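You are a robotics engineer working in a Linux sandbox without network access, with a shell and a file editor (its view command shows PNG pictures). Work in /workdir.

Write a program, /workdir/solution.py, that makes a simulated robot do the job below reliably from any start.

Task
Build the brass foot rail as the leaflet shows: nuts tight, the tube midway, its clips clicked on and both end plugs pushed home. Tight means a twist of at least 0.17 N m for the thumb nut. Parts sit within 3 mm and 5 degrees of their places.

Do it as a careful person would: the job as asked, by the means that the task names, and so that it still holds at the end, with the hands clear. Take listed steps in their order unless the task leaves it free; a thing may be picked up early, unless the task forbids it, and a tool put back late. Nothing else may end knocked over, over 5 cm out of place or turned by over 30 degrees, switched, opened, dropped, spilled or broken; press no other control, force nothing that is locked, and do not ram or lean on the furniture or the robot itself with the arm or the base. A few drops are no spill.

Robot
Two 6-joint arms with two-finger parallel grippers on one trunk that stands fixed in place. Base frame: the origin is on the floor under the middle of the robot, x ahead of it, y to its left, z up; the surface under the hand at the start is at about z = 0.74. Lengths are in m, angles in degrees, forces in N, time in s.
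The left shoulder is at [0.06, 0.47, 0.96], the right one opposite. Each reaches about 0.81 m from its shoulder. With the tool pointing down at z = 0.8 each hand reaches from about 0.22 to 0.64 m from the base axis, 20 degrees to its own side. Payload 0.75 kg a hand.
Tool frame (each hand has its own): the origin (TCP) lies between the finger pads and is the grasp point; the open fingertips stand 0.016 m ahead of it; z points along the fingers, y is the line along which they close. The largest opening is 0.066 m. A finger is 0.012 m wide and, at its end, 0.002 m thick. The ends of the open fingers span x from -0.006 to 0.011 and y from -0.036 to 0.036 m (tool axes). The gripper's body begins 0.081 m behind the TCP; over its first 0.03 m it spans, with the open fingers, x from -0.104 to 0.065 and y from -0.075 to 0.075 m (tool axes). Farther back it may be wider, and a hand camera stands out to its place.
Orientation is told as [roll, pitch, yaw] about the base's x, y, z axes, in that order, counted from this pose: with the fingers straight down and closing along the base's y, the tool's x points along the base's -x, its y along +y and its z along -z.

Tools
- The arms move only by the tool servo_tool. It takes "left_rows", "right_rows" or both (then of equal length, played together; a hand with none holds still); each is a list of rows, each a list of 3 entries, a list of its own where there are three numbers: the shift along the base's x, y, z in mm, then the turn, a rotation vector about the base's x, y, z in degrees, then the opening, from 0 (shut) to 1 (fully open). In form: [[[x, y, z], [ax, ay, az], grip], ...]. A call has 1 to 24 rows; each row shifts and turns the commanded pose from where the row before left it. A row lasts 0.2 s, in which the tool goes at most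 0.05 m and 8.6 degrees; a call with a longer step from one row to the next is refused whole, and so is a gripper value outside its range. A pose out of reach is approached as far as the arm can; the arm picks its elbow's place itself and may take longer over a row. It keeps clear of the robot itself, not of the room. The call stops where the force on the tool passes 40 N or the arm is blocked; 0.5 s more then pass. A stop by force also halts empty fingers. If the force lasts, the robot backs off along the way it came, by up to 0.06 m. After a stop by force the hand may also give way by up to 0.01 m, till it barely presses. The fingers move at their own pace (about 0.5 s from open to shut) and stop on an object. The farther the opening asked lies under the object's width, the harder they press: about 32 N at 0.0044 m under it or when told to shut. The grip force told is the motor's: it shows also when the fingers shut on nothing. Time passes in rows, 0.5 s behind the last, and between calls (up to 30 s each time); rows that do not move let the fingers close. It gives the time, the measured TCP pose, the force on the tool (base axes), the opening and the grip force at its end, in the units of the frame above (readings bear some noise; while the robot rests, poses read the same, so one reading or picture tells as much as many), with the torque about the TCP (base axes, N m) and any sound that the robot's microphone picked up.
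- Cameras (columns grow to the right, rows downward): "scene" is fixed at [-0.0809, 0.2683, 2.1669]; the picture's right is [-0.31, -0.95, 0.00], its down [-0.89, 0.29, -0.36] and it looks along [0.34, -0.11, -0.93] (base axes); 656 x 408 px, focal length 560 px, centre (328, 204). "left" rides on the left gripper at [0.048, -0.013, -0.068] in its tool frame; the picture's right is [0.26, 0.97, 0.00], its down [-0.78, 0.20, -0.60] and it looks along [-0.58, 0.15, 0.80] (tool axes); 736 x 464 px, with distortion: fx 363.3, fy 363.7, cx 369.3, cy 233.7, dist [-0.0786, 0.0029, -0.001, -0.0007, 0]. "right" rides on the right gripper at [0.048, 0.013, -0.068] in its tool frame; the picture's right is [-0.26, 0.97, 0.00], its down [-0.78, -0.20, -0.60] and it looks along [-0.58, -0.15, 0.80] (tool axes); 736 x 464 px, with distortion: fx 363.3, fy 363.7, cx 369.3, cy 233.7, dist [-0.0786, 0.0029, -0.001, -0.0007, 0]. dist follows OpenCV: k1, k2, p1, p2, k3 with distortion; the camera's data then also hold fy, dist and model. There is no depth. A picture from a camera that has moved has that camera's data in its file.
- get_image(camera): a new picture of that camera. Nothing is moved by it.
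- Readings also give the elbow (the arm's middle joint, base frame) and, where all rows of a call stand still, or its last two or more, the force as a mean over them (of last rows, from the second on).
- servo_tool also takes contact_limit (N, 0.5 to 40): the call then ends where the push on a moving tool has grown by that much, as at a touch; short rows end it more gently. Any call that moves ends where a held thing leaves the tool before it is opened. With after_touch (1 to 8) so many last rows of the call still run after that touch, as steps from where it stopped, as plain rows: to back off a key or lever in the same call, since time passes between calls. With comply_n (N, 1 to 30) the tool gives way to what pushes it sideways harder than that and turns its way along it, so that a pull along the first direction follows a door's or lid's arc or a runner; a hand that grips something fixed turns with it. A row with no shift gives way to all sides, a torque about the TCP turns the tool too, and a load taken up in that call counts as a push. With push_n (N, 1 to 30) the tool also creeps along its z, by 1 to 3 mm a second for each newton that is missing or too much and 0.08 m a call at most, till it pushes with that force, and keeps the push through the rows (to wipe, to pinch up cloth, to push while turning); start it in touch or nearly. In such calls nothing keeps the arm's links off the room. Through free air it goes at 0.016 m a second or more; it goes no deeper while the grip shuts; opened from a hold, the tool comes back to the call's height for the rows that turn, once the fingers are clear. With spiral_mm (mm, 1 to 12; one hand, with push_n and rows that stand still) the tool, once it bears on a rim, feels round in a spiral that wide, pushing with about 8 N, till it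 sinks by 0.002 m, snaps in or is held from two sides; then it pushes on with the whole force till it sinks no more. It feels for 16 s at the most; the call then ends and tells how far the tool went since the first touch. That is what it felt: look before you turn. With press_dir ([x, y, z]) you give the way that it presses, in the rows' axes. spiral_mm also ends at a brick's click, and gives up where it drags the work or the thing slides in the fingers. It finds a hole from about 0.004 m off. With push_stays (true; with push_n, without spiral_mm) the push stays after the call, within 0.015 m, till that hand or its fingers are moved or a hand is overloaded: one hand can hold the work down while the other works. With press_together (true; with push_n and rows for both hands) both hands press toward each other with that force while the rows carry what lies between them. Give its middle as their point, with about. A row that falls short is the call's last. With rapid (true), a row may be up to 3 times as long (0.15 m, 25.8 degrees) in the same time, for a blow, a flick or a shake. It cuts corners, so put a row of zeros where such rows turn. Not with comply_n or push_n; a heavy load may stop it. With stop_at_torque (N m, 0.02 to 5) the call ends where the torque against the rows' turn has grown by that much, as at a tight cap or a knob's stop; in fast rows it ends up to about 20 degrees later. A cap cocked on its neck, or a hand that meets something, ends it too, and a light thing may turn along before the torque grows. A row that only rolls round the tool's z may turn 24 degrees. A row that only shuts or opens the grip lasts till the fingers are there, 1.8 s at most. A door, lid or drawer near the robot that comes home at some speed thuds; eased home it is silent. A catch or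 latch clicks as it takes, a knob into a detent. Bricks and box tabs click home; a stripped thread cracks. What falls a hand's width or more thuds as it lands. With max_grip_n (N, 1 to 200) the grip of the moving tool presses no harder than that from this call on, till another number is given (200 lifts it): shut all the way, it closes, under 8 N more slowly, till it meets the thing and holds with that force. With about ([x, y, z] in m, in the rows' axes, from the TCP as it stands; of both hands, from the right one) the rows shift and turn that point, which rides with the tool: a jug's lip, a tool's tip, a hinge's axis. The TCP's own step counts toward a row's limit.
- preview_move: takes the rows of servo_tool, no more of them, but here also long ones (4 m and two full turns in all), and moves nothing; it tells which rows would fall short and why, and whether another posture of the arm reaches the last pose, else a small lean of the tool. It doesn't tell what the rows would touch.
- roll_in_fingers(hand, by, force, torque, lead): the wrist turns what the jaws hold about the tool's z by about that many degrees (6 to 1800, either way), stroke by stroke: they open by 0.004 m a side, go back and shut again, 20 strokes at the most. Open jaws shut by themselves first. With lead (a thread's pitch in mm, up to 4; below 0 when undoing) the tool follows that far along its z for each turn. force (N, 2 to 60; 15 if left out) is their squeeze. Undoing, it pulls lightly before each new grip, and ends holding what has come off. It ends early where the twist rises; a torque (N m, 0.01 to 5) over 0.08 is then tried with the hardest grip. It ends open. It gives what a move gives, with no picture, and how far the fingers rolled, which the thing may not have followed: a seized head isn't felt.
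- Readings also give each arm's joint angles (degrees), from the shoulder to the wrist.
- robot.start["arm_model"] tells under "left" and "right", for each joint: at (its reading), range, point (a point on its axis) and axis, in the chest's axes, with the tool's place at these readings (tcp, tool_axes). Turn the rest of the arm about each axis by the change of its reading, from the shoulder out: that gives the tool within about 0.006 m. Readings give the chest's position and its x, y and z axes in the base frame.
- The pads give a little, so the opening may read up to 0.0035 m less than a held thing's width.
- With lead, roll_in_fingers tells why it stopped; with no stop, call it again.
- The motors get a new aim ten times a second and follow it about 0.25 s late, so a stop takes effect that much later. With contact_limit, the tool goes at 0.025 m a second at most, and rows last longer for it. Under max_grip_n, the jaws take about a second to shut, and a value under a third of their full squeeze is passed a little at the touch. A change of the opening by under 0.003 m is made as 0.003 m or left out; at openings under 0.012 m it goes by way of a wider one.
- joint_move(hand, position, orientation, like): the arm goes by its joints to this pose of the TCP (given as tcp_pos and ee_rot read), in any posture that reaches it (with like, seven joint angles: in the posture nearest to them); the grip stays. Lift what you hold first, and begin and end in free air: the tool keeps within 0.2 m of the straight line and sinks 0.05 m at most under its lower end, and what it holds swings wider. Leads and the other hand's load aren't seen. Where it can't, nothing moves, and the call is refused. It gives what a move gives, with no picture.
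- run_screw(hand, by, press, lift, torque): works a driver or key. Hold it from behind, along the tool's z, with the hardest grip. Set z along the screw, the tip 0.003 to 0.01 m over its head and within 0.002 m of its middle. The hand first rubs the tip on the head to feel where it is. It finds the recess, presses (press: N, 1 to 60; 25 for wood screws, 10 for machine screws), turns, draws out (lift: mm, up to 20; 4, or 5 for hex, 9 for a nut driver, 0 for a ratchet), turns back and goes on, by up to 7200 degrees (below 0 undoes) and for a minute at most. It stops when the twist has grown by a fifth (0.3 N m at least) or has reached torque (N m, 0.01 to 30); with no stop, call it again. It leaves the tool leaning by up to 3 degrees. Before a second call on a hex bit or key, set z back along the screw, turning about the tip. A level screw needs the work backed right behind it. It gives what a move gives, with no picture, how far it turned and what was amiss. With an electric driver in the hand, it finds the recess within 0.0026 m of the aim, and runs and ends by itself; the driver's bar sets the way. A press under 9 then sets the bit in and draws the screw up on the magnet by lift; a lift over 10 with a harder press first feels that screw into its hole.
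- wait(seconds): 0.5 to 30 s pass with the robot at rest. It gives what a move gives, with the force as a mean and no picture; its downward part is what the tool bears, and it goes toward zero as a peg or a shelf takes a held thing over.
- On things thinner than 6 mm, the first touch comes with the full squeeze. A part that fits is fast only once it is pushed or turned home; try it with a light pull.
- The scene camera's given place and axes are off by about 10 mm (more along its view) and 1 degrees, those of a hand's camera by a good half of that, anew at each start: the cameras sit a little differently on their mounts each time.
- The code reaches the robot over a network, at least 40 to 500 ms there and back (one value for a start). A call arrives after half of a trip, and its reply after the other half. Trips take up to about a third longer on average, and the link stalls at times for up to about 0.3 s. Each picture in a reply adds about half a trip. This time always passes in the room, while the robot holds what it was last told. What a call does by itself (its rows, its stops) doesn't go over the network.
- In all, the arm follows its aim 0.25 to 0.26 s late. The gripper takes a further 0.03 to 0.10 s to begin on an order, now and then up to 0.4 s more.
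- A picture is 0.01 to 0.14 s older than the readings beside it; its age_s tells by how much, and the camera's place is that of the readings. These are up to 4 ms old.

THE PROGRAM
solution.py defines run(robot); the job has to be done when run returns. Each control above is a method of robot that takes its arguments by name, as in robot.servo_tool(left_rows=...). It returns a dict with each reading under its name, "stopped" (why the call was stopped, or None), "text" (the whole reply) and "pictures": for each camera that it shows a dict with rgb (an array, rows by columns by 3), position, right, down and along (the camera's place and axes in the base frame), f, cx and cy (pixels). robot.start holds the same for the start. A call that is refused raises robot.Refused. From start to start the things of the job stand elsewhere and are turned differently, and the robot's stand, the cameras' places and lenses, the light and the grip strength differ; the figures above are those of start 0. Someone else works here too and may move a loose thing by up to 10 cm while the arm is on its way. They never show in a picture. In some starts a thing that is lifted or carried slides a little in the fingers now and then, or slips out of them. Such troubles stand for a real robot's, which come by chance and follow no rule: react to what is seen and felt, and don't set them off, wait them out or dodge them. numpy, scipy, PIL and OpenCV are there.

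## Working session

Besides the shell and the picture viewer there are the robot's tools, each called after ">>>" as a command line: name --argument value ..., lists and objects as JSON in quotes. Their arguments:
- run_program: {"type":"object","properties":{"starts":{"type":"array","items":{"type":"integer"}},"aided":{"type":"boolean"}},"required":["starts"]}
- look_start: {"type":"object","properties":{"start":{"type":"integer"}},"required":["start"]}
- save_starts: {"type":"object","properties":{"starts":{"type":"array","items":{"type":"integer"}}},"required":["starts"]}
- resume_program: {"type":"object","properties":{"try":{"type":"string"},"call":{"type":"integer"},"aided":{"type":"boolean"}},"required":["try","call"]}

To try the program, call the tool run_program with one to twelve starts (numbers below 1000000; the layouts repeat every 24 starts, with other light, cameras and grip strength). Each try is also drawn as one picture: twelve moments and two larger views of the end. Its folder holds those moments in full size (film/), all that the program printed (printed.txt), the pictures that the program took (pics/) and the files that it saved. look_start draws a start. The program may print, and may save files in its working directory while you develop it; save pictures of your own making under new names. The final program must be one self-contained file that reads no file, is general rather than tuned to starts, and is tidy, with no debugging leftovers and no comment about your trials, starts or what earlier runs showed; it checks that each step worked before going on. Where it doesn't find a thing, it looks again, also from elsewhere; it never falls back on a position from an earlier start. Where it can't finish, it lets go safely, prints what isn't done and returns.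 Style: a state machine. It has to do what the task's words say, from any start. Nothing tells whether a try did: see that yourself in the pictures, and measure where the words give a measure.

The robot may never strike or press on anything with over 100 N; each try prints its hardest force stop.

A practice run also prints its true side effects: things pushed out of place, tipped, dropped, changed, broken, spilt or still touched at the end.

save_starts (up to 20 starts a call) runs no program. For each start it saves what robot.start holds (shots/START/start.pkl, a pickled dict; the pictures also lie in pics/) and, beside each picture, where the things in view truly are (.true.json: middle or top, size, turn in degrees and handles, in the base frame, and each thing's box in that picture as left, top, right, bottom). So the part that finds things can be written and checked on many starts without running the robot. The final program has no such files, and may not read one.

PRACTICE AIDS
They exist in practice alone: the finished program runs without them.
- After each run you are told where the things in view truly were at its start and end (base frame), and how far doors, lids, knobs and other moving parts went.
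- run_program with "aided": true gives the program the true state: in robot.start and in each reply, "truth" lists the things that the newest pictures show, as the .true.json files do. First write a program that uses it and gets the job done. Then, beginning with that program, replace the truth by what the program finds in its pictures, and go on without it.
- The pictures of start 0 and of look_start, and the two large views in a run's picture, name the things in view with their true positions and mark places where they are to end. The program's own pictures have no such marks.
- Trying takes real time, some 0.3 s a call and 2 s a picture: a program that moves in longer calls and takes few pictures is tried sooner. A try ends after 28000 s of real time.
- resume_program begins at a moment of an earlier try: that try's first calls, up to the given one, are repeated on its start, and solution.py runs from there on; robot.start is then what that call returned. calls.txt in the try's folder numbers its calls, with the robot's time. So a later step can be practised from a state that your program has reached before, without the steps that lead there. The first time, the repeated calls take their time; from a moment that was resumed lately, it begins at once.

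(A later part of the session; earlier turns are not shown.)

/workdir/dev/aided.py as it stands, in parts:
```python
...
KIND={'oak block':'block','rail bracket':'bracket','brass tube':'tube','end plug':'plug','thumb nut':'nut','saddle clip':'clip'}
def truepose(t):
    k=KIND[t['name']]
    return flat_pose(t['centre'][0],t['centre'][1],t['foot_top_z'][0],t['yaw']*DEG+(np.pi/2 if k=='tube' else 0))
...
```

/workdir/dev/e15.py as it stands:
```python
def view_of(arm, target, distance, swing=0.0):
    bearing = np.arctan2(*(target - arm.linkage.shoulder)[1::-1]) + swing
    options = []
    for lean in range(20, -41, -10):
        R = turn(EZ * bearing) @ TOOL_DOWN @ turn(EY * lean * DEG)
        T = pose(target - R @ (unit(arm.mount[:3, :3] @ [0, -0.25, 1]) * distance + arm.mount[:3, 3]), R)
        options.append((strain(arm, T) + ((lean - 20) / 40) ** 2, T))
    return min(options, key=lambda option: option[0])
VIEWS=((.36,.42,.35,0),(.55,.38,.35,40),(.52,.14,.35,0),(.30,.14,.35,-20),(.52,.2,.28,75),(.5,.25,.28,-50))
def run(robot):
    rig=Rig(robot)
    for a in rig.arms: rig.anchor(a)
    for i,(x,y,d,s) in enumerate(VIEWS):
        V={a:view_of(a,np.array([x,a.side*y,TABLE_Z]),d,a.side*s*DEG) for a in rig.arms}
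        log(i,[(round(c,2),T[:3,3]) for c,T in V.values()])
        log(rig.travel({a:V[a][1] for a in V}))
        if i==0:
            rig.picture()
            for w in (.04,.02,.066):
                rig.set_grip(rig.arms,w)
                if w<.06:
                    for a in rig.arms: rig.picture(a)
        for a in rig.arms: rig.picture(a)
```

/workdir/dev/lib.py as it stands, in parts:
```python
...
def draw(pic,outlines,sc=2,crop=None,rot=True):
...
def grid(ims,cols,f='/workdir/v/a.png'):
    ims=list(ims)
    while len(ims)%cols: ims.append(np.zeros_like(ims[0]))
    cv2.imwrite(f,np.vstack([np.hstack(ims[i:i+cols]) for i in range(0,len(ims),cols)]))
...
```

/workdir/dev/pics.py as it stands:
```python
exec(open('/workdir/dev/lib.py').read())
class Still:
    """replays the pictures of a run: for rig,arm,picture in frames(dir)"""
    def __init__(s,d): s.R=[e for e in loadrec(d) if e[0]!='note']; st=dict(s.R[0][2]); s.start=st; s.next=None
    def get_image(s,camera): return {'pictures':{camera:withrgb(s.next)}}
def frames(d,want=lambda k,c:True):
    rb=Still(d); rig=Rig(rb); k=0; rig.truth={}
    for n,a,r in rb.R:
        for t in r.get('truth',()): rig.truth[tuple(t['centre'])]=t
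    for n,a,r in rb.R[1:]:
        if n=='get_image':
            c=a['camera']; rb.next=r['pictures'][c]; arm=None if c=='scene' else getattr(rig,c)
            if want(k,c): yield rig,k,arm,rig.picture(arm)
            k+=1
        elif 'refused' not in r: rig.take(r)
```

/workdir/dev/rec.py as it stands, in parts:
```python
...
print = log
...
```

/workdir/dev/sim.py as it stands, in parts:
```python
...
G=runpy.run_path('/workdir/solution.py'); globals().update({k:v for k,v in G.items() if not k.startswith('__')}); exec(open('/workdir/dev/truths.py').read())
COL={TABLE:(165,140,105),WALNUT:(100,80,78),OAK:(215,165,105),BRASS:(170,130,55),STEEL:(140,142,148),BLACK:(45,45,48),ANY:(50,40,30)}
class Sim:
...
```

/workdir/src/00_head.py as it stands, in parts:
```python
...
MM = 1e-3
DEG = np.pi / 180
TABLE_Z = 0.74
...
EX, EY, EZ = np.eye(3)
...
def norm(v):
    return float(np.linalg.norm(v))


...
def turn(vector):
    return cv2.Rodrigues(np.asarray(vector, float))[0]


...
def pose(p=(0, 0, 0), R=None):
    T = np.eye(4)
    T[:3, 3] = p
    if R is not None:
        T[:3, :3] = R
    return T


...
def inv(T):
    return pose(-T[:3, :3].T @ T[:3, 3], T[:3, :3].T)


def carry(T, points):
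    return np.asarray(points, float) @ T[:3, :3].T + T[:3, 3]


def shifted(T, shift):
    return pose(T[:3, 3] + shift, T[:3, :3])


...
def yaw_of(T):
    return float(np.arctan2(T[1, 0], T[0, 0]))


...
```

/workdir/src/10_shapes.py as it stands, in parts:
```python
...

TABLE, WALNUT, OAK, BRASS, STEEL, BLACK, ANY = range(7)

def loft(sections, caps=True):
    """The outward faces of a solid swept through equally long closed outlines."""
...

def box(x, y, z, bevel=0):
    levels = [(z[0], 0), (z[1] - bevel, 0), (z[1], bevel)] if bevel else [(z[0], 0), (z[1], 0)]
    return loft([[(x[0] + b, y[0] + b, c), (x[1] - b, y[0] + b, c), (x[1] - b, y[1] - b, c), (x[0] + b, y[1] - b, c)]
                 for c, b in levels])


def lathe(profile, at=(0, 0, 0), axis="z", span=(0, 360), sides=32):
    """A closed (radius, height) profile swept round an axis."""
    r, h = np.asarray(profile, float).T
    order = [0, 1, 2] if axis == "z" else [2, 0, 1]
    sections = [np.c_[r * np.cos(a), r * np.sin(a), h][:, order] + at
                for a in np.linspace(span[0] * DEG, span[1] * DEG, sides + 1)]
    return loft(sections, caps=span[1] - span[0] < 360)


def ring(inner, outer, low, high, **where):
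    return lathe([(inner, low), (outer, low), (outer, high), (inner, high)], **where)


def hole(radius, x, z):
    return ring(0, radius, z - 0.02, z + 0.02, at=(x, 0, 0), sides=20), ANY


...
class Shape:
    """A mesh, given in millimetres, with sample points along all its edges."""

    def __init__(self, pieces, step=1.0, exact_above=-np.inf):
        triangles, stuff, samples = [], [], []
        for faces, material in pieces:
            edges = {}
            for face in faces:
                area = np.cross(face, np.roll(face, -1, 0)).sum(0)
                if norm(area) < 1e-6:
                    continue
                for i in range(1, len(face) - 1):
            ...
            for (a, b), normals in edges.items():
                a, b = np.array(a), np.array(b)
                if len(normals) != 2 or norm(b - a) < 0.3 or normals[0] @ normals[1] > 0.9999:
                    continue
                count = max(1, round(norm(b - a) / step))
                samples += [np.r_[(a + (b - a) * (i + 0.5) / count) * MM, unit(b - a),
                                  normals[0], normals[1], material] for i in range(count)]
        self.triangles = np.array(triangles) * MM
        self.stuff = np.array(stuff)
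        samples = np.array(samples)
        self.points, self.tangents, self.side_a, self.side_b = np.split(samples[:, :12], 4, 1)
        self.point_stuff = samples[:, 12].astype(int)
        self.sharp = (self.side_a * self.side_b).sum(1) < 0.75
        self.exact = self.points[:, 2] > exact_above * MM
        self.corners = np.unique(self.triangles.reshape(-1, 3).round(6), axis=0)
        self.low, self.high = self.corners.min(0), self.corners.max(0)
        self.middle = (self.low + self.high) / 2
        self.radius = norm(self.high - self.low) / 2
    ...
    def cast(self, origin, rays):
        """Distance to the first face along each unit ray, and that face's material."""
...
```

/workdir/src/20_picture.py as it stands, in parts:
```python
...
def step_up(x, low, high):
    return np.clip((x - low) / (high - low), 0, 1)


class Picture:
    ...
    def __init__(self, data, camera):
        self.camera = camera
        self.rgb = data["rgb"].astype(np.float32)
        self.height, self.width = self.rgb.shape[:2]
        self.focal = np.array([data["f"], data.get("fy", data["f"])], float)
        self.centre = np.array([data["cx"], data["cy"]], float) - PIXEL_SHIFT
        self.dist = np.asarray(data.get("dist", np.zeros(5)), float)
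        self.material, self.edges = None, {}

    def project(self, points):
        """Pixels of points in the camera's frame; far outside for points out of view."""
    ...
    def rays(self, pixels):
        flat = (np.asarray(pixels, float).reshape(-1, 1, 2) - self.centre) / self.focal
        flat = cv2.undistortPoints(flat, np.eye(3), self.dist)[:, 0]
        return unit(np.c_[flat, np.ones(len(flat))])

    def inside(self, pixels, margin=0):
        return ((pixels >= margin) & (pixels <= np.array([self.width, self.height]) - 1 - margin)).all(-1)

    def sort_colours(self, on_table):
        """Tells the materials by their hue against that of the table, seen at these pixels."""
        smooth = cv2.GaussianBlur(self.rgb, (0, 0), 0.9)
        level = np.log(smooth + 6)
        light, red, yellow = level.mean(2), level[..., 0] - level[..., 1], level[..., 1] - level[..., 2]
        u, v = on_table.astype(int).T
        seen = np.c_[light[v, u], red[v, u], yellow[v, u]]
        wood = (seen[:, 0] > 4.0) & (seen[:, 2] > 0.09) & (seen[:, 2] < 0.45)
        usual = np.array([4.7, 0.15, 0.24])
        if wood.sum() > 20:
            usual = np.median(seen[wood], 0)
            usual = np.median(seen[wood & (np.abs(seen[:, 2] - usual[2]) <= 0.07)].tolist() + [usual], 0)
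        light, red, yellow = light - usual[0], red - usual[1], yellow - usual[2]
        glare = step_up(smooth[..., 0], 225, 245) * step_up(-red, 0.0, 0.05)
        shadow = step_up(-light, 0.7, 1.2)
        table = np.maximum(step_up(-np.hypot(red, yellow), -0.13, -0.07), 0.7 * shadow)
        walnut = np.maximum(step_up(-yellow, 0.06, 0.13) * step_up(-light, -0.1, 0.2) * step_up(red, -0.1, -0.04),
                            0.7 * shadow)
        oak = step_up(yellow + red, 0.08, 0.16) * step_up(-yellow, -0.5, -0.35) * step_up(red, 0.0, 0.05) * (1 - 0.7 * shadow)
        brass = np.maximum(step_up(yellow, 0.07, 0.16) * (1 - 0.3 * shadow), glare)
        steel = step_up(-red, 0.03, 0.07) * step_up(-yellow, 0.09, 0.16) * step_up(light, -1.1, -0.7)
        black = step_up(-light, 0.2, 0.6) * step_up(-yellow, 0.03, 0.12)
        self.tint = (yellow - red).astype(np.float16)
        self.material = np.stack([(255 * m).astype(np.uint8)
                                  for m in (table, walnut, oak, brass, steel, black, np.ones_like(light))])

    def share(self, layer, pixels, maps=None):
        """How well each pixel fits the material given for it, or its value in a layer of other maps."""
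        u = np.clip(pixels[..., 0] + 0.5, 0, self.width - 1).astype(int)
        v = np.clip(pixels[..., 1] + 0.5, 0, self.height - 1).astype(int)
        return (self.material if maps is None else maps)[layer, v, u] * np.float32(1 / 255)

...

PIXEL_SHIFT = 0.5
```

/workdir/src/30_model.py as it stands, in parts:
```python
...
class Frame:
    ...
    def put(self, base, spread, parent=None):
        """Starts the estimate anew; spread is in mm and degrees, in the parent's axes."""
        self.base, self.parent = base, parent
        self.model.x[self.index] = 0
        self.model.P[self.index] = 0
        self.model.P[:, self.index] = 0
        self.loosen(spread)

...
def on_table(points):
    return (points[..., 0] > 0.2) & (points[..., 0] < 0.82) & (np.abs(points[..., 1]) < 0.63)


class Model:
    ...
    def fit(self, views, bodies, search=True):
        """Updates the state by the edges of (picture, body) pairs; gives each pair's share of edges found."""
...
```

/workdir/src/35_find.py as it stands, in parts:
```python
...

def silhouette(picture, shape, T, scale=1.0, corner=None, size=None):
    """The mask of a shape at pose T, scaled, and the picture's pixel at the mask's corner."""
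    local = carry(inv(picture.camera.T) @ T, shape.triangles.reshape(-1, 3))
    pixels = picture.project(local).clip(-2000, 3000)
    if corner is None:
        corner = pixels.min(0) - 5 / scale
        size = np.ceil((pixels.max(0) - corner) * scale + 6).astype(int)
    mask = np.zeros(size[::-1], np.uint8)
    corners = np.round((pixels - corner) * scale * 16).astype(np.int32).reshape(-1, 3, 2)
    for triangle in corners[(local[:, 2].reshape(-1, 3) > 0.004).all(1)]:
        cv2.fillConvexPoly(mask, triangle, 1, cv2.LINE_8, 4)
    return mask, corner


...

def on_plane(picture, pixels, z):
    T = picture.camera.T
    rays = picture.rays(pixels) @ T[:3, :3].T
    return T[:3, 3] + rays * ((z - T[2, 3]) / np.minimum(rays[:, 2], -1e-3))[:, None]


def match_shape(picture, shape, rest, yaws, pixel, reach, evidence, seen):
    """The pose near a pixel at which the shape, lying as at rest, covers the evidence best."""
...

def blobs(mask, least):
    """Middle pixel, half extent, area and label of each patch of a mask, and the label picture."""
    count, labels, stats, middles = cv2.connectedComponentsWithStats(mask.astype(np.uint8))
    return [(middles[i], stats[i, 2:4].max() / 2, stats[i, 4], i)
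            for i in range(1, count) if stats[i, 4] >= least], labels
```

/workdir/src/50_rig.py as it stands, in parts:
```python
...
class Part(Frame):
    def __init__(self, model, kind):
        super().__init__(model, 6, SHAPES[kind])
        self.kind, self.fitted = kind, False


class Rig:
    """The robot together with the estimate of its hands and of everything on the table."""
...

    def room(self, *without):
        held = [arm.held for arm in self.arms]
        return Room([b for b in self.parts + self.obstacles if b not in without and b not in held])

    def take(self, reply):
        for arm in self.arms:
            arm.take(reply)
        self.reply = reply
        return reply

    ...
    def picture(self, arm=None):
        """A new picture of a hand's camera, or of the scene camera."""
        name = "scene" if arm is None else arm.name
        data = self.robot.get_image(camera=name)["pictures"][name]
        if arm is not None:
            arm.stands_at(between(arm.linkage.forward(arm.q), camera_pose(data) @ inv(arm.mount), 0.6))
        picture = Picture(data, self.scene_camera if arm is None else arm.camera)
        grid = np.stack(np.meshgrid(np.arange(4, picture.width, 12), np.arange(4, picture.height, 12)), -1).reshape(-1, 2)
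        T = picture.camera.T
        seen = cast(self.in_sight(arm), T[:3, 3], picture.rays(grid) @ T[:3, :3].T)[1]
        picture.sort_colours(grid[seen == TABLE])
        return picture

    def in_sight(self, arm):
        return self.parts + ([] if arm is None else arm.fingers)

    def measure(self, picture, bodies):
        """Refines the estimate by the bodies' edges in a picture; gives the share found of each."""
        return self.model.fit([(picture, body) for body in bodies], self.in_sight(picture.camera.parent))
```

View /workdir/v/a.png

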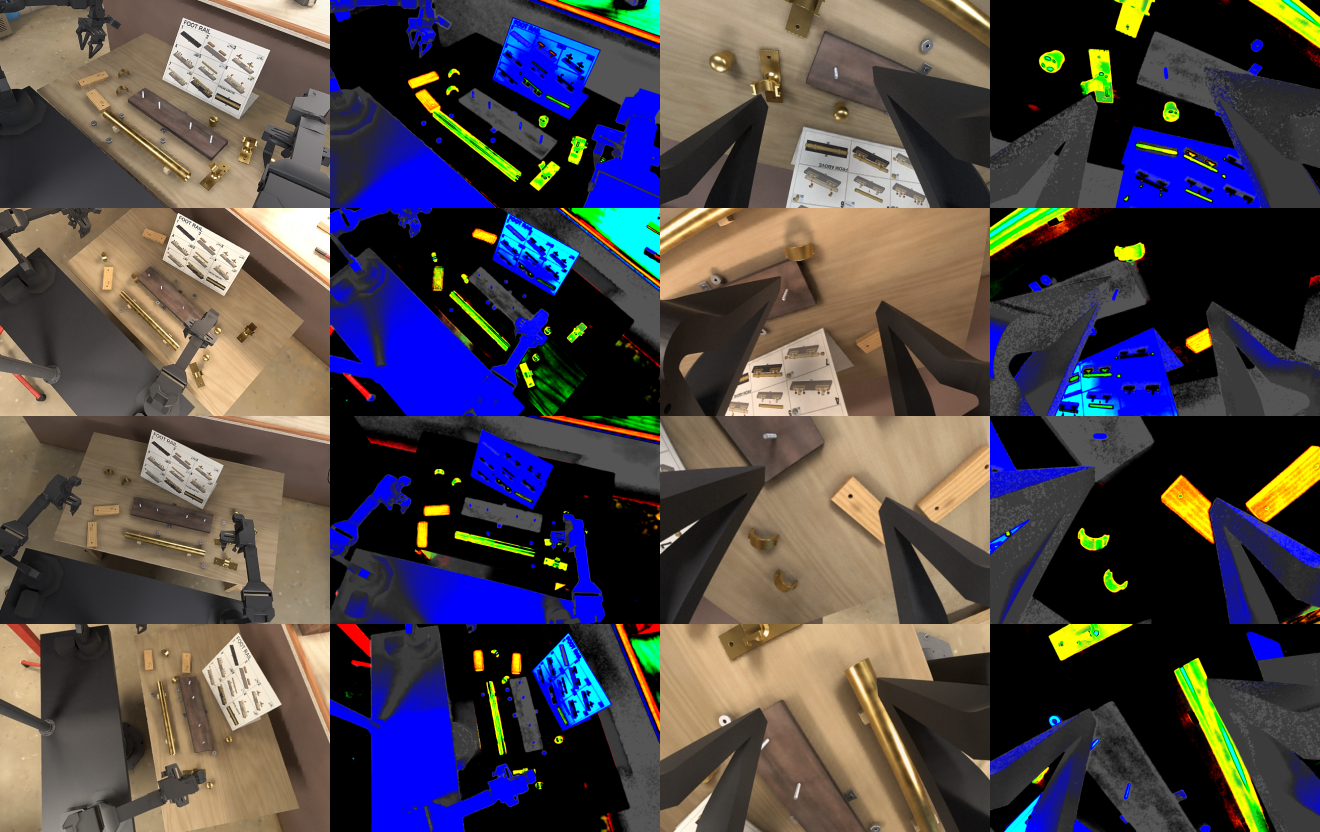

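```bash
cd /workdir
cat > src/12_kit.py <<'E'

BOTH = (-1, 1)


def board_shape():
    stud = [(0, 19.9), (2.85, 19.9), (2.85, 58.4), (2.15, 59.7), (0, 59.7)]
    return Shape([(box((-229.8, 229.8), (-54.8, 54.8), (0, 19.9)), WALNUT)]
                 + [(lathe(stud, at=(x, 0, 0), sides=16), STEEL) for x in (-185, -85, 85, 185)]
                 + [(box((-12, 12), (s * 54.8, s * 77), (0, 1.5)), STEEL) for s in BOTH], step=1.51)


def block_shape():
    return Shape([(box((-70, 70), (-24.9, 24.9), (0, 18.1)), OAK)] + [hole(3.7, s * 50, 18.1) for s in BOTH])


def bracket_shape():
    post = [(0, 4.7), (16, 4.7), (10.6, 8.5), (10.6, 29.6), (0, 29.6)]
    return Shape([(box((-64, 64), (-19.9, 19.9), (0, 4.7)), BRASS), (lathe(post, sides=24), BRASS),
                  (ring(19.4, 24.4, -11.8, 11.8, at=(0, 0, 52), axis="x", span=(180, 360), sides=16), BRASS)]
                 + [(box((s * 8.2, s * 11.8), (t * 23.4, t * 27.7), (41.5, 51.9)), BRASS) for s in BOTH for t in BOTH]
                 + [hole(3.6, s * 50, 4.7) for s in BOTH])


def nut_shape():
    return Shape([(ring(0, 10.8, 0, 12, sides=24), STEEL), hole(3.2, 0, 12)])


def tube_shape():
    return Shape([(ring(16.5, 19, -220, 220, at=(0, 0, 19), axis="x", sides=48), BRASS)], step=3.01)


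def clip_shape():
    return Shape([(ring(19.7, 24.6, -11.8, 11.8, at=(0, 0, 9.7), axis="x", span=(0, 180), sides=16), BRASS)]
                 + [(box((-7.3, 7.3), (s * 23.4, s * 28), (0, 17.4)), BRASS) for s in BOTH])


def plug_shape():
    dome = [(19 * np.cos(a), 35.2 + 9.8 * np.sin(a)) for a in np.linspace(0, np.pi / 2, 7)]
    return Shape([(lathe([(0, 0), (14.15, 0), (15.6, 3), (15.6, 26.7), (19, 26.7)] + dome), BRASS)])


def finger_shape(side):
    cuts = [(15.2, -1.05, 8.95, 8.95, 1.16, -0.27, -0.27), (-18.8, -12.4, 15.4, 16, 15.7, 2.7, 3.4),
            (-45, -25, 30, 30, 22, 4, 4), (-62, -25, 32, 32, 24, 4, 4)]
    sections = [[(back, side * pad_back, z), (pad_front, side * pad, z), (front, side * outer, z), (back, side * outer, z)]
                for z, back, pad_front, front, outer, pad_back, pad in cuts]
    return Shape([(loft(sections), BLACK)], exact_above=-17)


def leaflet_shape():
    """The printed side of the leaflet's tent; the hands keep out of the whole tent."""
    shape = Shape([(loft([[(x, 96.5, 0), (x, 0, 265), (x, -1, 265), (x, 95.5, 0)] for x in (-210, 210)]), PAPER)], step=5.01)
    shape.solids = [(np.array([0, 0, z + 7.5]) * MM, np.array([210, 96.5 * (1 - z / 265), 7.5]) * MM, None)
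                    for z in range(0, 265, 15)]
    return shape


def tube_rests_shape():
    return Shape([(box((s * 125, s * 155), (-32, 32), (0, 22)), OAK) for s in BOTH], step=5.01)


SHAPES = {"board": board_shape(), "block": block_shape(), "bracket": bracket_shape(), "nut": nut_shape(),
          "tube": tube_shape(), "clip": clip_shape(), "plug": plug_shape(), "leaflet": leaflet_shape(),
          "tube rests": tube_rests_shape(), "finger+": finger_shape(1), "finger-": finger_shape(-1)}
KIT = {"block": 2, "bracket": 2, "nut": 4, "tube": 1, "clip": 2, "plug": 2}
ROUND = ("nut", "plug")
E
python3 - <<'E'
import re
f='/workdir/src/10_shapes.py'; s=open(f).read()
s=s.replace("TABLE, WALNUT, OAK, BRASS, STEEL, BLACK, ANY = range(7)","TABLE, WALNUT, OAK, BRASS, STEEL, BLACK, PAPER, ANY = range(8)")
a=s.index("def box("); b=s.index("def lathe")
s=s[:a]+'''def box(x, y, z):
    return loft([[(x[0], y[0], level), (x[1], y[0], level), (x[1], y[1], level), (x[0], y[1], level)] for level in z])


'''+s[b:]
s=s.replace("step=1.0, exact_above","step=1.01, exact_above")
s=s.replace("        self.stuff = np.array(stuff)\n","        self.stuff, self.material = np.array(stuff), pieces[0][1]\n")
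open(f,'w').write(s)
f='/workdir/src/20_picture.py'; s=open(f).read()
s=s.replace("\n\nPIXEL_SHIFT = 0.5\n","\n").replace("- PIXEL_SHIFT","- 0.5")
s=s.replace("        self.tint = (yellow - red).astype(np.float16)\n","        paper = step_up(light, 0.08, 0.22) * step_up(-yellow, 0.08, 0.15)\n")
s=s.replace("steel, black, np.ones_like","steel, black, paper, np.ones_like")
open(f,'w').write(s)
E
grep -n "PIXEL_SHIFT\|tint" src/*.py; sed -i 's/ANY:(50,40,30)/ANY:(50,40,30),PAPER:(240,240,240)/' dev/sim.py
cat > dev/t27.py <<'E'
exec(open('/workdir/dev/pics.py').read())
def lying(shape,tip=(0,0,0)):
    R=turn(np.array(tip)*DEG); return pose((0,0,TABLE_Z-(shape.corners@R.T)[:,2].min()),R)
def table_mask(picture):
    g=np.stack(np.meshgrid(np.arange(0,picture.width,4)+1.5,np.arange(0,picture.height,4)+1.5),-1)
    m=on_table(on_plane(picture,g.reshape(-1,2),TABLE_Z+.01)).reshape(g.shape[:2])
    return cv2.resize(m.astype(np.float32),(picture.width,picture.height))
for s in (46,47,36,34,28,37,31,42,24,35,25,43):
    for rig,k,arm,p in frames(f'runs/028_start{s}',lambda k,c:k==0):
        t0=time.time(); TT={t['name']:t for t in rig.truth.values()}; out=f'{s} '
        M=p.material.astype(np.float32)/255
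        arm_=cv2.morphologyEx(((M[STEEL]>.5)&(M[PAPER]<.3)).astype(np.uint8),cv2.MORPH_OPEN,np.ones((9,9),np.uint8))
        seen=table_mask(p)*(1-arm_)
        mid=lambda x,z: p.project(carry(inv(p.camera.T),[[x,0,z]]))[0]
        ppm=p.focal[0]/norm(p.camera.p-[.5,0,.74])
        sc,T=match_shape(p,SHAPES['board'],lying(SHAPES['board']),np.arange(78,103,3)*DEG,mid(.52,.76),.25*ppm,M[WALNUT]*(1-M[STEEL]),seen)
        out+=f"board {sc:.2f} {(T[:2,3]-np.array(TT['brass tube']['centre'][:2])-[.18,0])*1e3} {yaw_of(T)/DEG:.0f}"
        ev=cv2.morphologyEx(M[PAPER],cv2.MORPH_CLOSE,np.ones((15,15),np.uint8))
        sc,T=match_shape(p,SHAPES['leaflet'],lying(SHAPES['leaflet']),np.arange(60,121,4)*DEG,mid(.75,.87),.25*ppm,ev,1-arm_.astype(np.float32))
        if 'leaflet' in TT: out+=f" leaflet {sc:.2f} {(T[:2,3]-np.array(TT['leaflet']['centre'][:2]))*1e3} {yaw_of(T)/DEG-180-TT['leaflet']['yaw']:.0f}"
        sc,T=match_shape(p,SHAPES['tube'],shifted(lying(SHAPES['tube']),EZ*.012),np.arange(78,103,2)*DEG,mid(.38,.77),.25*ppm,M[BRASS],seen)
        print(out,f"tube {sc:.2f} {(T[:2,3]-np.array(TT['brass tube']['centre'][:2]))*1e3} {yaw_of(T)/DEG:.0f}",round(time.time()-t0,1))
E
python3 dev/t27.py
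```

```text
46 board 0.79 [-19.24   6.9 ] 90 leaflet 0.91 [ 4.71 -7.72] -6 tube 0.83 [-16.91  -0.01] 88 0.1
47 board 0.89 [2.72 8.31] 90 leaflet 0.96 [13.98  0.59] 1 tube 0.79 [ 3.58 15.73] 90 0.1
36 board 0.87 [31.05 41.41] 90 leaflet 0.79 [91.25 47.64] 2 tube 0.81 [25.14 47.93] 90 0.1
34 board 0.84 [-13.78  -1.09] 90 leaflet 0.79 [23.75 -4.47] 7 tube 0.89 [-9.84 -3.98] 90 0.2
28 board 0.83 [-26.32  -4.71] 90 leaflet 0.83 [ -8.14 -13.14] -5 tube 0.89 [-26.27  -7.59] 90 0.2
37 board 0.85 [-18.47   4.45] 90 leaflet 0.83 [19.89 -8.02] 0 tube 0.72 [-6.93 11.26] 88 0.1
31 board 0.83 [ 7.9  38.23] 90 leaflet 0.82 [48.32 20.03] -2 tube 0.80 [ 7.3 27.2] 90 0.2
42 board 0.68 [-13.59 -15.01] 87 leaflet 0.82 [18.26 -8.65] 2 tube 0.79 [-12.57 -17.25] 90 0.1
24 board 0.85 [ -1.42 -11.26] 90 leaflet 0.80 [ 43.43 -25.85] 0 tube 0.72 [  1.89 -13.54] 90 0.2
35 board 0.87 [12.3  3.9] 90 leaflet 0.88 [17.65 -5.17] 1 tube 0.83 [14.82  4.29] 90 0.3
25 board 0.87 [-17.21  -1.39] 90 leaflet 0.90 [-10.97  -7.13] 5 tube 0.84 [-12.62   0.58] 90 0.1
43 board 0.80 [ -2.83 -15.58] 90 leaflet 0.81 [49.47  1.51] 2 tube 0.85 [-1.99 -9.03] 90 0.1
```

```bash
cd /workdir; python3 - <<'E'
f='/workdir/src/12_kit.py'; s=open(f).read()
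a=s.index("def leaflet_shape"); b=s.index("def tube_rests_shape")
s=s[:a]+'''def leaflet_shape():
    """The leaning leaflet; the hands also keep out of the room behind it, where its prop stands."""
    shape = Shape([(loft([[(x, 96, 0), (x, -37, 265), (x, -38, 265), (x, 95, 0)] for x in (-210, 210)]), PAPER)], step=5.01)
    shape.solids = [(np.array([0, -z / 4, z + 5]) * MM, np.array([210, 96 - z / 4, 5]) * MM, None) for z in range(0, 265, 10)]
    shape.low[1] = -0.096
    return shape


'''+s[b:]
open(f,'w').write(s)
E
python3 dev/t27.py | cut -d' ' -f1-14
```

```text
46 board 0.79 [-19.24   6.9 ] 90 leaflet 0.93 [-25.37 -15.39] -2
47 board 0.89 [2.72 8.31] 90 leaflet 0.93 [4.17 2.5 ] -3 tube 0.79
36 board 0.87 [31.05 41.41] 90 leaflet 0.92 [45.04 46.67] 2 tube 0.81 [25.14
34 board 0.84 [-13.78  -1.09] 90 leaflet 0.91 [ 2.83 -9.43] -1 tube
28 board 0.83 [-26.32  -4.71] 90 leaflet 0.96 [-22.09 -17.34] -1 tube 0.89
37 board 0.85 [-18.47   4.45] 90 leaflet 0.96 [-10.25  -0.3 ]
31 board 0.83 [ 7.9  38.23] 90 leaflet 0.95 [ 7.04 24.33] -2
42 board 0.68 [-13.59 -15.01] 87 leaflet 0.96 [-11.71 -19.4 ] 2 tube 0.79
24 board 0.85 [ -1.42 -11.26] 90 leaflet 0.95 [  7.5  -23.87]
35 board 0.87 [12.3  3.9] 90 leaflet 0.84 [13.64  0.51] 1 tube
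25 board 0.87 [-17.21  -1.39] 90 leaflet 0.96 [-22.16  -6.02] 1 tube
43 board 0.80 [ -2.83 -15.58] 90 leaflet 0.91 [  0.16 -10.48] 2
```

```bash
cd /workdir; python3 - <<'E'
f='/workdir/src/35_find.py'; s=open(f).read()
a=s.index("def silhouette"); b=s.index("def on_plane")
s=s[:a]+'''def lying(kind, tip=(0, 0, 0), rise=0.0):
    """The pose of a part that lies on the table, tipped over by a turn given in degrees."""
    R = turn(np.array(tip) * DEG)
    return pose((0, 0, TABLE_Z + rise - (SHAPES[kind].corners @ R.T)[:, 2].min()), R)


def silhouette(picture, shape, T, scale):
    """The mask of a shape at pose T, scaled, and the picture's pixel at the mask's corner."""
    pixels = picture.project(carry(inv(picture.camera.T) @ T, shape.triangles.reshape(-1, 3))).clip(-2000, 3000)
    corner = pixels.min(0) - 5 / scale
    mask = np.zeros(np.ceil((pixels.max(0) - corner) * scale + 6).astype(int)[::-1], np.uint8)
    corners = np.round((pixels - corner) * scale * 16).astype(np.int32).reshape(-1, 3, 2)
    a, b = corners[:, 1] - corners[:, 0], corners[:, 2] - corners[:, 0]
    for triangle in corners[a[:, 0] * b[:, 1] < a[:, 1] * b[:, 0]]:
        cv2.fillConvexPoly(mask, triangle, 1, cv2.LINE_8, 4)
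    return mask, corner


def patch(size):
    return cv2.getStructuringElement(cv2.MORPH_ELLIPSE, (size, size))


'''+s[b:]
a=s.index("def blobs")
s=s[:a]+'''class Expected:
    """What a picture should show by the present estimate, and where it shows the bare table or board."""

    CELL = 4

    def __init__(self, picture, bodies):
        self.picture = picture
        self.grid = picture.grid(self.CELL)
        T = picture.camera.T
        _, self.stuff, self.who = cast(bodies, T[:3, 3], picture.rays(self.grid) @ T[:3, :3].T)
        self.bare = cv2.erode(self.spread(np.isin(self.stuff, (TABLE, WALNUT))), patch(11))
        self.clear = cv2.erode(self.spread(~np.isin(self.stuff, (BLACK, PAPER))), patch(11))

    def spread(self, cells):
        picture = self.picture
        cells = cells.reshape(picture.height // self.CELL, -1).astype(np.float32)
        return cv2.resize(cells, (picture.width, picture.height), interpolation=cv2.INTER_NEAREST)

    def in_view(self, shape, T):
        """The share of a shape that is neither outside the picture nor behind the fingers or the leaflet."""
        pixels = self.picture.project(carry(inv(self.picture.camera.T) @ T, shape.hull))
        u, v = pixels[self.picture.inside(pixels, 3)].astype(int).T
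        return self.clear[v, u].sum() / len(pixels)

    def presence(self, body):
        """The share of a body's pixels that have its colour."""
        pixels = self.grid[self.who == id(body)]
        return self.picture.share(body.shape.material, pixels).mean() if len(pixels) > 5 else np.nan


def sightings(picture, expected, rests):
    """(Score, kind, pose) of each part that explains a patch of colour where the table should be bare."""
    colours = picture.material * np.float32(1 / 255)
    seen, found = expected.bare.copy(), []
    for materials in ((OAK, BRASS), (STEEL,)):
        mask = (colours[list(materials)].max(0) * seen > 0.5).astype(np.uint8)
        mask = cv2.morphologyEx(cv2.morphologyEx(mask, cv2.MORPH_CLOSE, patch(3)), cv2.MORPH_OPEN, patch(5))
        _, _, stats, middles = cv2.connectedComponentsWithStats(mask)
        for (*_, width, height, area), middle in zip(stats[1:], middles[1:]):
            pixel_size = norm(on_plane(picture, [middle], TABLE_Z + 0.015)[0] - picture.camera.p) / picture.focal[0]
            options = []
            for kind, rest in rests:
                shape = SHAPES[kind]
                sides = np.sort(shape.high - shape.low)
                if shape.material in materials and 0.25 * sides[0] * sides[2] < area * pixel_size ** 2 < 8 * sides[1] * sides[2]:
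                    span = 360 if rest[2, 2] < 0.9 else 1 if kind in ROUND else 180
                    yaws = np.arange(0, span, min(20, 0.7 / shape.radius)) * DEG
                    score, T = match_shape(picture, shape, rest, yaws, middle, max(width, height) / 3, colours[shape.material], seen)
                    options.append((score - 0.05 * (rest[2, 2] < 0.9), kind, T))
            found += sorted(options, key=lambda option: -option[0])[:1]
    return sorted(found, key=lambda option: -option[0])
'''
open(f,'w').write(s)
f='/workdir/src/20_picture.py'; s=open(f).read()
s=s.replace('''    def inside(self''','''    def grid(self, cell):
        columns, rows = (np.arange(size // cell) * cell + (cell - 1) / 2 for size in (self.width, self.height))
        return np.stack(np.meshgrid(columns, rows), -1).reshape(-1, 2)

    def inside(self''')
open(f,'w').write(s)
f='/workdir/src/50_rig.py'; s=open(f).read()
s=s.replace('''        grid = np.stack(np.meshgrid(np.arange(4, picture.width, 12), np.arange(4, picture.height, 12)), -1).reshape(-1, 2)
        T = picture.camera.T
''','''        grid, T = picture.grid(12), picture.camera.T
''')
a=s.index("    def in_sight")
s=s[:a]+'''    def in_sight(self, arm):
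        return self.parts + self.obstacles + ([] if arm is None else arm.fingers)

    def measure(self, picture, bodies, least=0.2):
        """Refines the estimate by those bodies of whose edges the picture shows enough; gives the share of each."""
        model, shares = self.model, {}
        x, P = model.x.copy(), model.P.copy()
        while bodies:
            shares.update(zip(bodies, model.fit([(picture, body) for body in bodies], self.in_sight(picture.camera.parent))))
            if not any(0 < shares[body] < least for body in bodies):
                break
            model.x, model.P = x.copy(), P.copy()
            bodies = [body for body in bodies if shares[body] >= least]
        return shares
'''
open(f,'w').write(s)
E
cat > src/52_survey.py <<'E'


# ---------------------------------------------------------------- surveying the table

def find_fixtures(rig):
    """Finds the board, the leaflet and the tube in the scene camera's picture."""
    picture = rig.picture()
    colours = picture.material * np.float32(1 / 255)
    robot = cv2.morphologyEx(((colours[STEEL] > 0.5) & (colours[PAPER] < 0.3)).astype(np.float32), cv2.MORPH_OPEN, patch(9))
    table = cv2.dilate(Expected(picture, []).bare, patch(11)) * (1 - robot)
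    reach = 0.25 * picture.focal[0] / norm(picture.camera.p - [0.5, 0, TABLE_Z])
    found = {}
    for kind, rest, x, evidence, seen in (
            ("board", lying("board"), 0.52, colours[WALNUT] * (1 - colours[STEEL]), table),
            ("tube", lying("tube", rise=0.012), 0.38, colours[BRASS], table),
            ("leaflet", lying("leaflet"), 0.75, cv2.morphologyEx(colours[PAPER], cv2.MORPH_CLOSE, patch(15)), 1 - robot)):
        pixel = picture.project(carry(inv(picture.camera.T), [carry(rest, SHAPES[kind].middle) + EX * x]))[0]
        score, T = match_shape(picture, SHAPES[kind], rest, np.arange(60, 121, 3) * DEG, pixel, reach, evidence, seen)
        if score > 0.5:
            found[kind] = Part(rig.model, kind)
            found[kind].put(T, [60, 60, 0.1, 0.02, 0.02, 4])
    if "board" not in found:
        return False
    rig.board = found["board"]
    rig.parts = [part for kind, part in found.items() if kind != "leaflet"]
    rig.obstacles = [part for kind, part in found.items() if kind == "leaflet"]
    rig.model.follow_picture(picture, list(found.values()))
    return True


def observe(rig, picture, rests):
    """Brings the loose parts in line with a picture: measures the known ones, drops those gone, adds new ones."""
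    arm = picture.camera.parent
    expected = Expected(picture, rig.in_sight(arm))
    shares = rig.measure(picture, [part for part in rig.parts if part is rig.board or expected.in_view(part.shape, part.T) > 0.3])
    log('  measured', [(p.kind, round(v, 2)) for p, v in shares.items()])
    expected = Expected(picture, rig.in_sight(arm))
    for part in rig.loose():
        if expected.in_view(part.shape, part.T) > 0.7 and expected.presence(part) < 0.4:
            log('  GONE', part.kind, part.p, expected.presence(part))
            rig.parts.remove(part)
            expected = Expected(picture, rig.in_sight(arm))
        part.merit += shares.get(part, 0)
    for score, kind, T in sightings(picture, expected, rests):
        if score < 0.55 or expected.in_view(SHAPES[kind], T) < 0.75:
            log('  weak', kind, round(score, 2), T[:3, 3], round(expected.in_view(SHAPES[kind], T), 2))
            continue
        part = Part(rig.model, kind)
        part.put(T, [8, 8, 0.1, 0.05, 0.05, 0 if kind in ROUND and T[2, 2] > 0.9 else 8])
        rig.parts.append(part)
        part.merit = rig.measure(picture, [part], 0.3)[part]
        log('  new', kind, round(score, 2), round(part.merit, 2), part.p)
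        if part.merit < 0.3:
            rig.parts.remove(part)
E
python3 - <<'E'
f='/workdir/src/50_rig.py'; s=open(f).read()
s=s.replace("self.kind, self.fitted = kind, False","self.kind, self.fitted, self.merit = kind, kind == \"board\", 0.0")
s=s.replace('''    def room(self''','''    def loose(self, kind=None):
        return [part for part in self.parts if not part.fitted and part.parent is None and kind in (None, part.kind)]

    def room(self''')
open(f,'w').write(s)
f='/workdir/src/52_survey.py'; s=open(f).read()
s=s.replace("    rig.model.follow_picture(picture, list(found.values()))\n","    log('fixtures', [(p.kind, round(v, 2)) for p, v in rig.measure(picture, list(found.values()), 0.1).items()])\n")
open(f,'w').write(s)
E
cat > dev/t28.py <<'E'
exec(open('/workdir/dev/pics.py').read())
U=np.repeat([MM,DEG],3); V='-v' in sys.argv
def log(*a):
    if V: print(*a)
def report(rig):
    T=[t for t in rig.truth.values() if t['name'] in KIND]; tb=[t for t in T if t['name']=='brass tube'][0]
    out=f'board {(rig.board.p[:2]-np.array(tb["centre"][:2])-[.18,0])*1e3} {yaw_of(rig.board.T)/DEG:.1f} |'; used=set(); E=[]
    for t in T:
        P=[p for p in rig.parts if p.kind==KIND[t['name']] and norm(p.p[:2]-t['centre'][:2])<.03]
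        if not P: out+=f' MISSING {t["name"]} {t["centre"]}'; continue
        p=min(P,key=lambda p:norm(p.p[:2]-t['centre'][:2])); used.add(p); dy=(yaw_of(p.T)-yaw_of(truepose(t))+np.pi/2)%np.pi-np.pi/2
        E.append(np.r_[(p.p[:2]-t['centre'][:2])*1e3,0 if p.kind in ROUND else dy/DEG])
    E=np.array(E); out+=f' mean {E.mean(0)} max {np.abs(E-E.mean(0)).max(0)}'
    for p in rig.loose():
        if p not in used: out+=f' EXTRA {p.kind} {p.p} {p.merit:.2f}'
    for p in rig.obstacles:
        t=[t for t in rig.truth.values() if t['name']=='leaflet']
        if t: out+=f' leaflet {(p.p[:2]-t[0]["centre"][:2])*1e3}'
    return out
for s in [a for a in sys.argv[1:] if a[0]!='-']:
    t0=time.time(); rb=Still(f'runs/028_start{s}'); rig=Rig(rb); rig.truth={}; P=[]
    for n,a,r in rb.R:
        for t in r.get('truth',()): rig.truth[tuple(t['centre'])]=t
        if n=='get_image': P.append((last,a['camera'],r['pictures'][a['camera']]))
        elif 'refused' not in r: last=r
    rests=[(k,lying(k,rise=.012*(k=='tube'))) for k in KIT]
    def pic(k):
        r,c,rb.next=P[k]; rig.take(r); return rig.picture(getattr(rig,c))
    for k in range(1,7):
        p=pic(k); a=p.camera.parent; log('fingers',a.name,np.round(list(rig.measure(p,a.fingers).values()),2),rig.model.x[a.camera.index]/U)
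    rb.next=P[0][2]; find_fixtures(rig)
    for k in (9,10,15,16,13,14,11,12,5,6,7,8):
        p=pic(k); log(k,p.camera.parent.name); observe(rig,p,rests)
    print(s,report(rig),round(time.time()-t0))
E
python3 dev/t28.py 34 -v
```

```text
fingers left [0.84 0.49] [-2.07 -0.58 -2.45 -0.23 -0.2  -0.01]
fingers right [0.47 0.6 ] [ 1.32  0.57  1.03  0.17  0.11 -0.88]
fingers left [0.72 0.44] [-2.13 -0.41 -2.34 -0.15 -0.21  0.03]
fingers right [0.36 0.21] [ 1.29  0.9   0.67  0.3   0.15 -0.8 ]
fingers left [0.84 0.55] [-1.83 -0.44 -2.92 -0.14 -0.25  0.08]
fingers right [0.33 0.47] [ 1.43  2.1  -0.62  0.75  0.42 -0.27]
fixtures [('board', 0.71), ('tube', 0.56), ('leaflet', 0.61)]
9 left
  measured [('board', 0.75)]
  new block 0.95 0.77 [0.51 0.31 0.74]
  new nut 0.87 0.72 [0.52 0.2  0.74]
  new nut 0.86 0.65 [0.58 0.22 0.74]
  weak clip 0.78 [0.71 0.48 0.74] 0.58
  new clip 0.68 0.36 [ 0.71 -0.21  0.74]
10 right
  measured [('board', 0.66), ('tube', 0.76), ('clip', 0.14)]
  new bracket 0.92 0.73 [ 0.66 -0.36  0.74]
  new nut 0.88 0.73 [ 0.51 -0.2   0.74]
  new nut 0.8 0.69 [ 0.52 -0.08  0.74]
  weak nut 0.18 [ 0.68 -0.38  0.74] 1.0
15 left
  measured [('board', 0.74), ('tube', 0.77), ('block', 0.69), ('nut', 0.68), ('nut', 0.65), ('nut', 0.33)]
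  new clip 0.87 0.71 [0.71 0.31 0.74]
  new nut 0.68 0.18 [0.3  0.2  0.74]
  weak clip 0.55 [0.71 0.48 0.74] 0.18
  weak plug 0.48 [0.43 0.31 0.74] 0.42
16 right
  measured [('board', 0.69), ('tube', 0.65), ('bracket', 0.73), ('nut', 0.8), ('nut', 0.64)]
  new nut 0.68 0.29 [ 0.3  -0.2   0.74]
  weak plug 0.67 [ 0.43 -0.31  0.74] 0.57
  weak nut 0.48 [ 0.75 -0.31  0.74] 0.33
13 left
  measured [('board', 0.76), ('block', 0.7), ('nut', 0.77), ('nut', 0.72), ('clip', 0.7)]
  new clip 0.84 0.73 [0.71 0.48 0.74]
  weak block 0.72 [0.42 0.37 0.74] 0.41
  weak block 0.47 [0.4  0.37 0.74] 0.55
14 right
  measured [('board', 0.66), ('clip', 0.04), ('bracket', 0.71), ('nut', 0.79), ('nut', 0.75)]
  weak plug 0.82 [ 0.64 -0.51  0.74] 0.54
  weak bracket 0.78 [ 0.4  -0.36  0.74] 0.64
  weak nut 0.48 [ 0.75 -0.24  0.74] 0.72
  weak nut 0.46 [ 0.4  -0.39  0.74] 0.44
  weak nut 0.41 [ 0.75 -0.31  0.74] 0.39
  weak clip 0.38 [ 0.27 -0.39  0.74] 0.34
  weak nut 0.27 [ 0.39 -0.35  0.74] 1.0
  weak nut 0.27 [ 0.36 -0.39  0.74] 1.0
11 left
  measured [('board', 0.67), ('tube', 0.58), ('block', 0.81), ('nut', 0.64), ('nut', 0.59), ('nut', 0.27), ('nut', 0.62), ('clip', 0.64)]
  weak block 0.77 [0.42 0.36 0.74] 0.49
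  weak clip 0.15 [0.31 0.28 0.74] 0.5
12 right
  measured [('board', 0.69), ('tube', 0.74), ('clip', 0.03), ('nut', 0.62)]
  weak bracket 0.79 [ 0.41 -0.36  0.74] 0.53
  new nut 0.67 0.22 [ 0.22 -0.17  0.74]
  weak nut 0.35 [ 0.75 -0.27  0.74] 0.18
5 left
  measured [('board', 0.75), ('block', 0.79), ('clip', 0.68), ('clip', 0.66)]
  new block 0.89 0.59 [0.42 0.37 0.74]
  weak block 0.38 [0.72 0.64 0.74] 0.49
  weak nut 0.38 [0.27 0.2  0.74] 0.28
6 right
  measured [('board', 0.67), ('clip', 0.06), ('bracket', 0.64)]
  new bracket 0.93 0.74 [ 0.4  -0.36  0.74]
  new plug 0.91 0.79 [ 0.64 -0.52  0.74]
  new nut 0.69 0.18 [ 0.25 -0.32  0.74]
  weak nut 0.58 [ 0.76 -0.26  0.74] 0.3
  weak clip 0.49 [ 0.72 -0.19  0.74] 0.73
  weak clip 0.31 [ 0.33 -0.26  0.74] 1.0
  weak nut 0.26 [ 0.24 -0.19  0.74] 0.26
7 left
  measured [('board', 0.74), ('block', 0.69), ('nut', 0.62), ('clip', 0.78), ('block', 0.81)]
  weak clip 0.53 [0.29 0.5  0.74] 0.52
  weak clip 0.53 [0.29 0.49 0.74] 0.5
  weak clip 0.5 [0.3  0.5  0.74] 0.63
  weak block 0.28 [0.83 0.65 0.74] 1.0
  weak nut 0.19 [0.78 0.09 0.74] 0.07
8 right
  measured [('board', 0.72), ('bracket', 0.73), ('bracket', 0.66), ('plug', 0.75)]
  weak clip 0.44 [ 0.71 -0.2   0.74] 0.44
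34 board [12.67  3.35] 90.2 | MISSING end plug [0.683, -0.202, 0.762] mean [12.18  3.3   0.01] max [1.97 2.31 0.64] EXTRA clip [ 0.7  -0.21  0.74] 0.62 leaflet [23.68  5.07] 12
```

```bash
cd /workdir; cat > dev/t29.py <<'E'
exec(open('/workdir/dev/pics.py').read()); U=np.repeat([MM,DEG],3)
ims=[]
for s in sys.argv[1:]:
  out=s
  for rig,k,arm,p in frames(f'runs/028_start{s}',lambda k,c:k>0):
    f=rig.measure(p,arm.fingers,0)
    if k in (5,6,15,16): out+=f' | {arm.name[0]}{k} {np.round(list(f.values()),2)} {(rig.model.x[arm.camera.index]/U).round(1)}'
    if k==6 and s==sys.argv[1] or k in (2,4) and s==sys.argv[1]: ims.append(draw(p,rig.model.outlines,1.2,(640,300),False))
  print(out)
grid(ims,2)
E
python3 dev/t29.py 34 46 47 36 28 37
```

```text
34 | l5 [0.84 0.55] [-1.8 -0.4 -2.9 -0.1 -0.2  0.1] | r6 [0.33 0.47] [ 1.4  2.1 -0.6  0.8  0.4 -0.3] | l15 [0.73 0.41] [-1.7 -0.5 -3.1 -0.2 -0.3  0.1] | r16 [0.28 0.38] [ 2.1  2.1 -1.6  0.6  0.2 -0.2]
46 | l5 [0.68 0.66] [-4.5  4.6  7.6  0.1 -0.2 -0.5] | r6 [0.69 0.79] [ 1.   3.6  2.3 -0.4 -0.2 -0. ] | l15 [0.66 0.65] [-4.4  4.5  7.5  0.1 -0.2 -0.5] | r16 [0.47 0.73] [ 1.2  3.7  2.3 -0.3 -0.3  0. ]
47 | l5 [0.8  0.42] [-2.  -0.5  0.4 -0.2 -0.1  0.2] | r6 [0.64 0.7 ] [ 0.7  6.6 -7.2 -0.9 -0.  -0.3] | l15 [0.58 0.58] [-1.8 -0.5  0.2 -0.2 -0.1  0.2] | r16 [0.51 0.83] [ 0.9  6.6 -7.3 -0.9 -0.1 -0.3]
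36 | l5 [0.82 0.69] [-3.3 -1.9  8.9  0.1 -0.3 -0. ] | r6 [0.66 0.63] [ 0.8 -1.8 -6.7 -0.1 -0.6  0.5] | l15 [0.71 0.46] [-3.2 -2.   9.   0.  -0.4 -0.1] | r16 [0.7  0.78] [ 0.9 -1.6 -6.6  0.  -0.6  0.5]
28 | l5 [0.79 0.71] [-6.4  2.2  3.6  0.1 -0.6 -0.2] | r6 [0.65 0.7 ] [ 4.2  0.   1.4 -0.  -0.1  0.4] | l15 [0.69 0.52] [-6.3  2.3  3.5  0.1 -0.7 -0.1] | r16 [0.5  0.82] [ 4.3  0.2  1.4  0.  -0.2  0.4]
37 | l5 [0.76 0.44] [-4.4 -1.7  3.2  0.1 -0.3 -0.2] | r6 [0.69 0.68] [-1.8 -1.8 -6.  -0.1  0.4 -0.1] | l15 [0.52 0.39] [-4.2 -1.6  3.3  0.1 -0.5 -0.1] | r16 [0.34 0.82] [-1.8 -1.6 -6.  -0.1  0.4  0. ]
```

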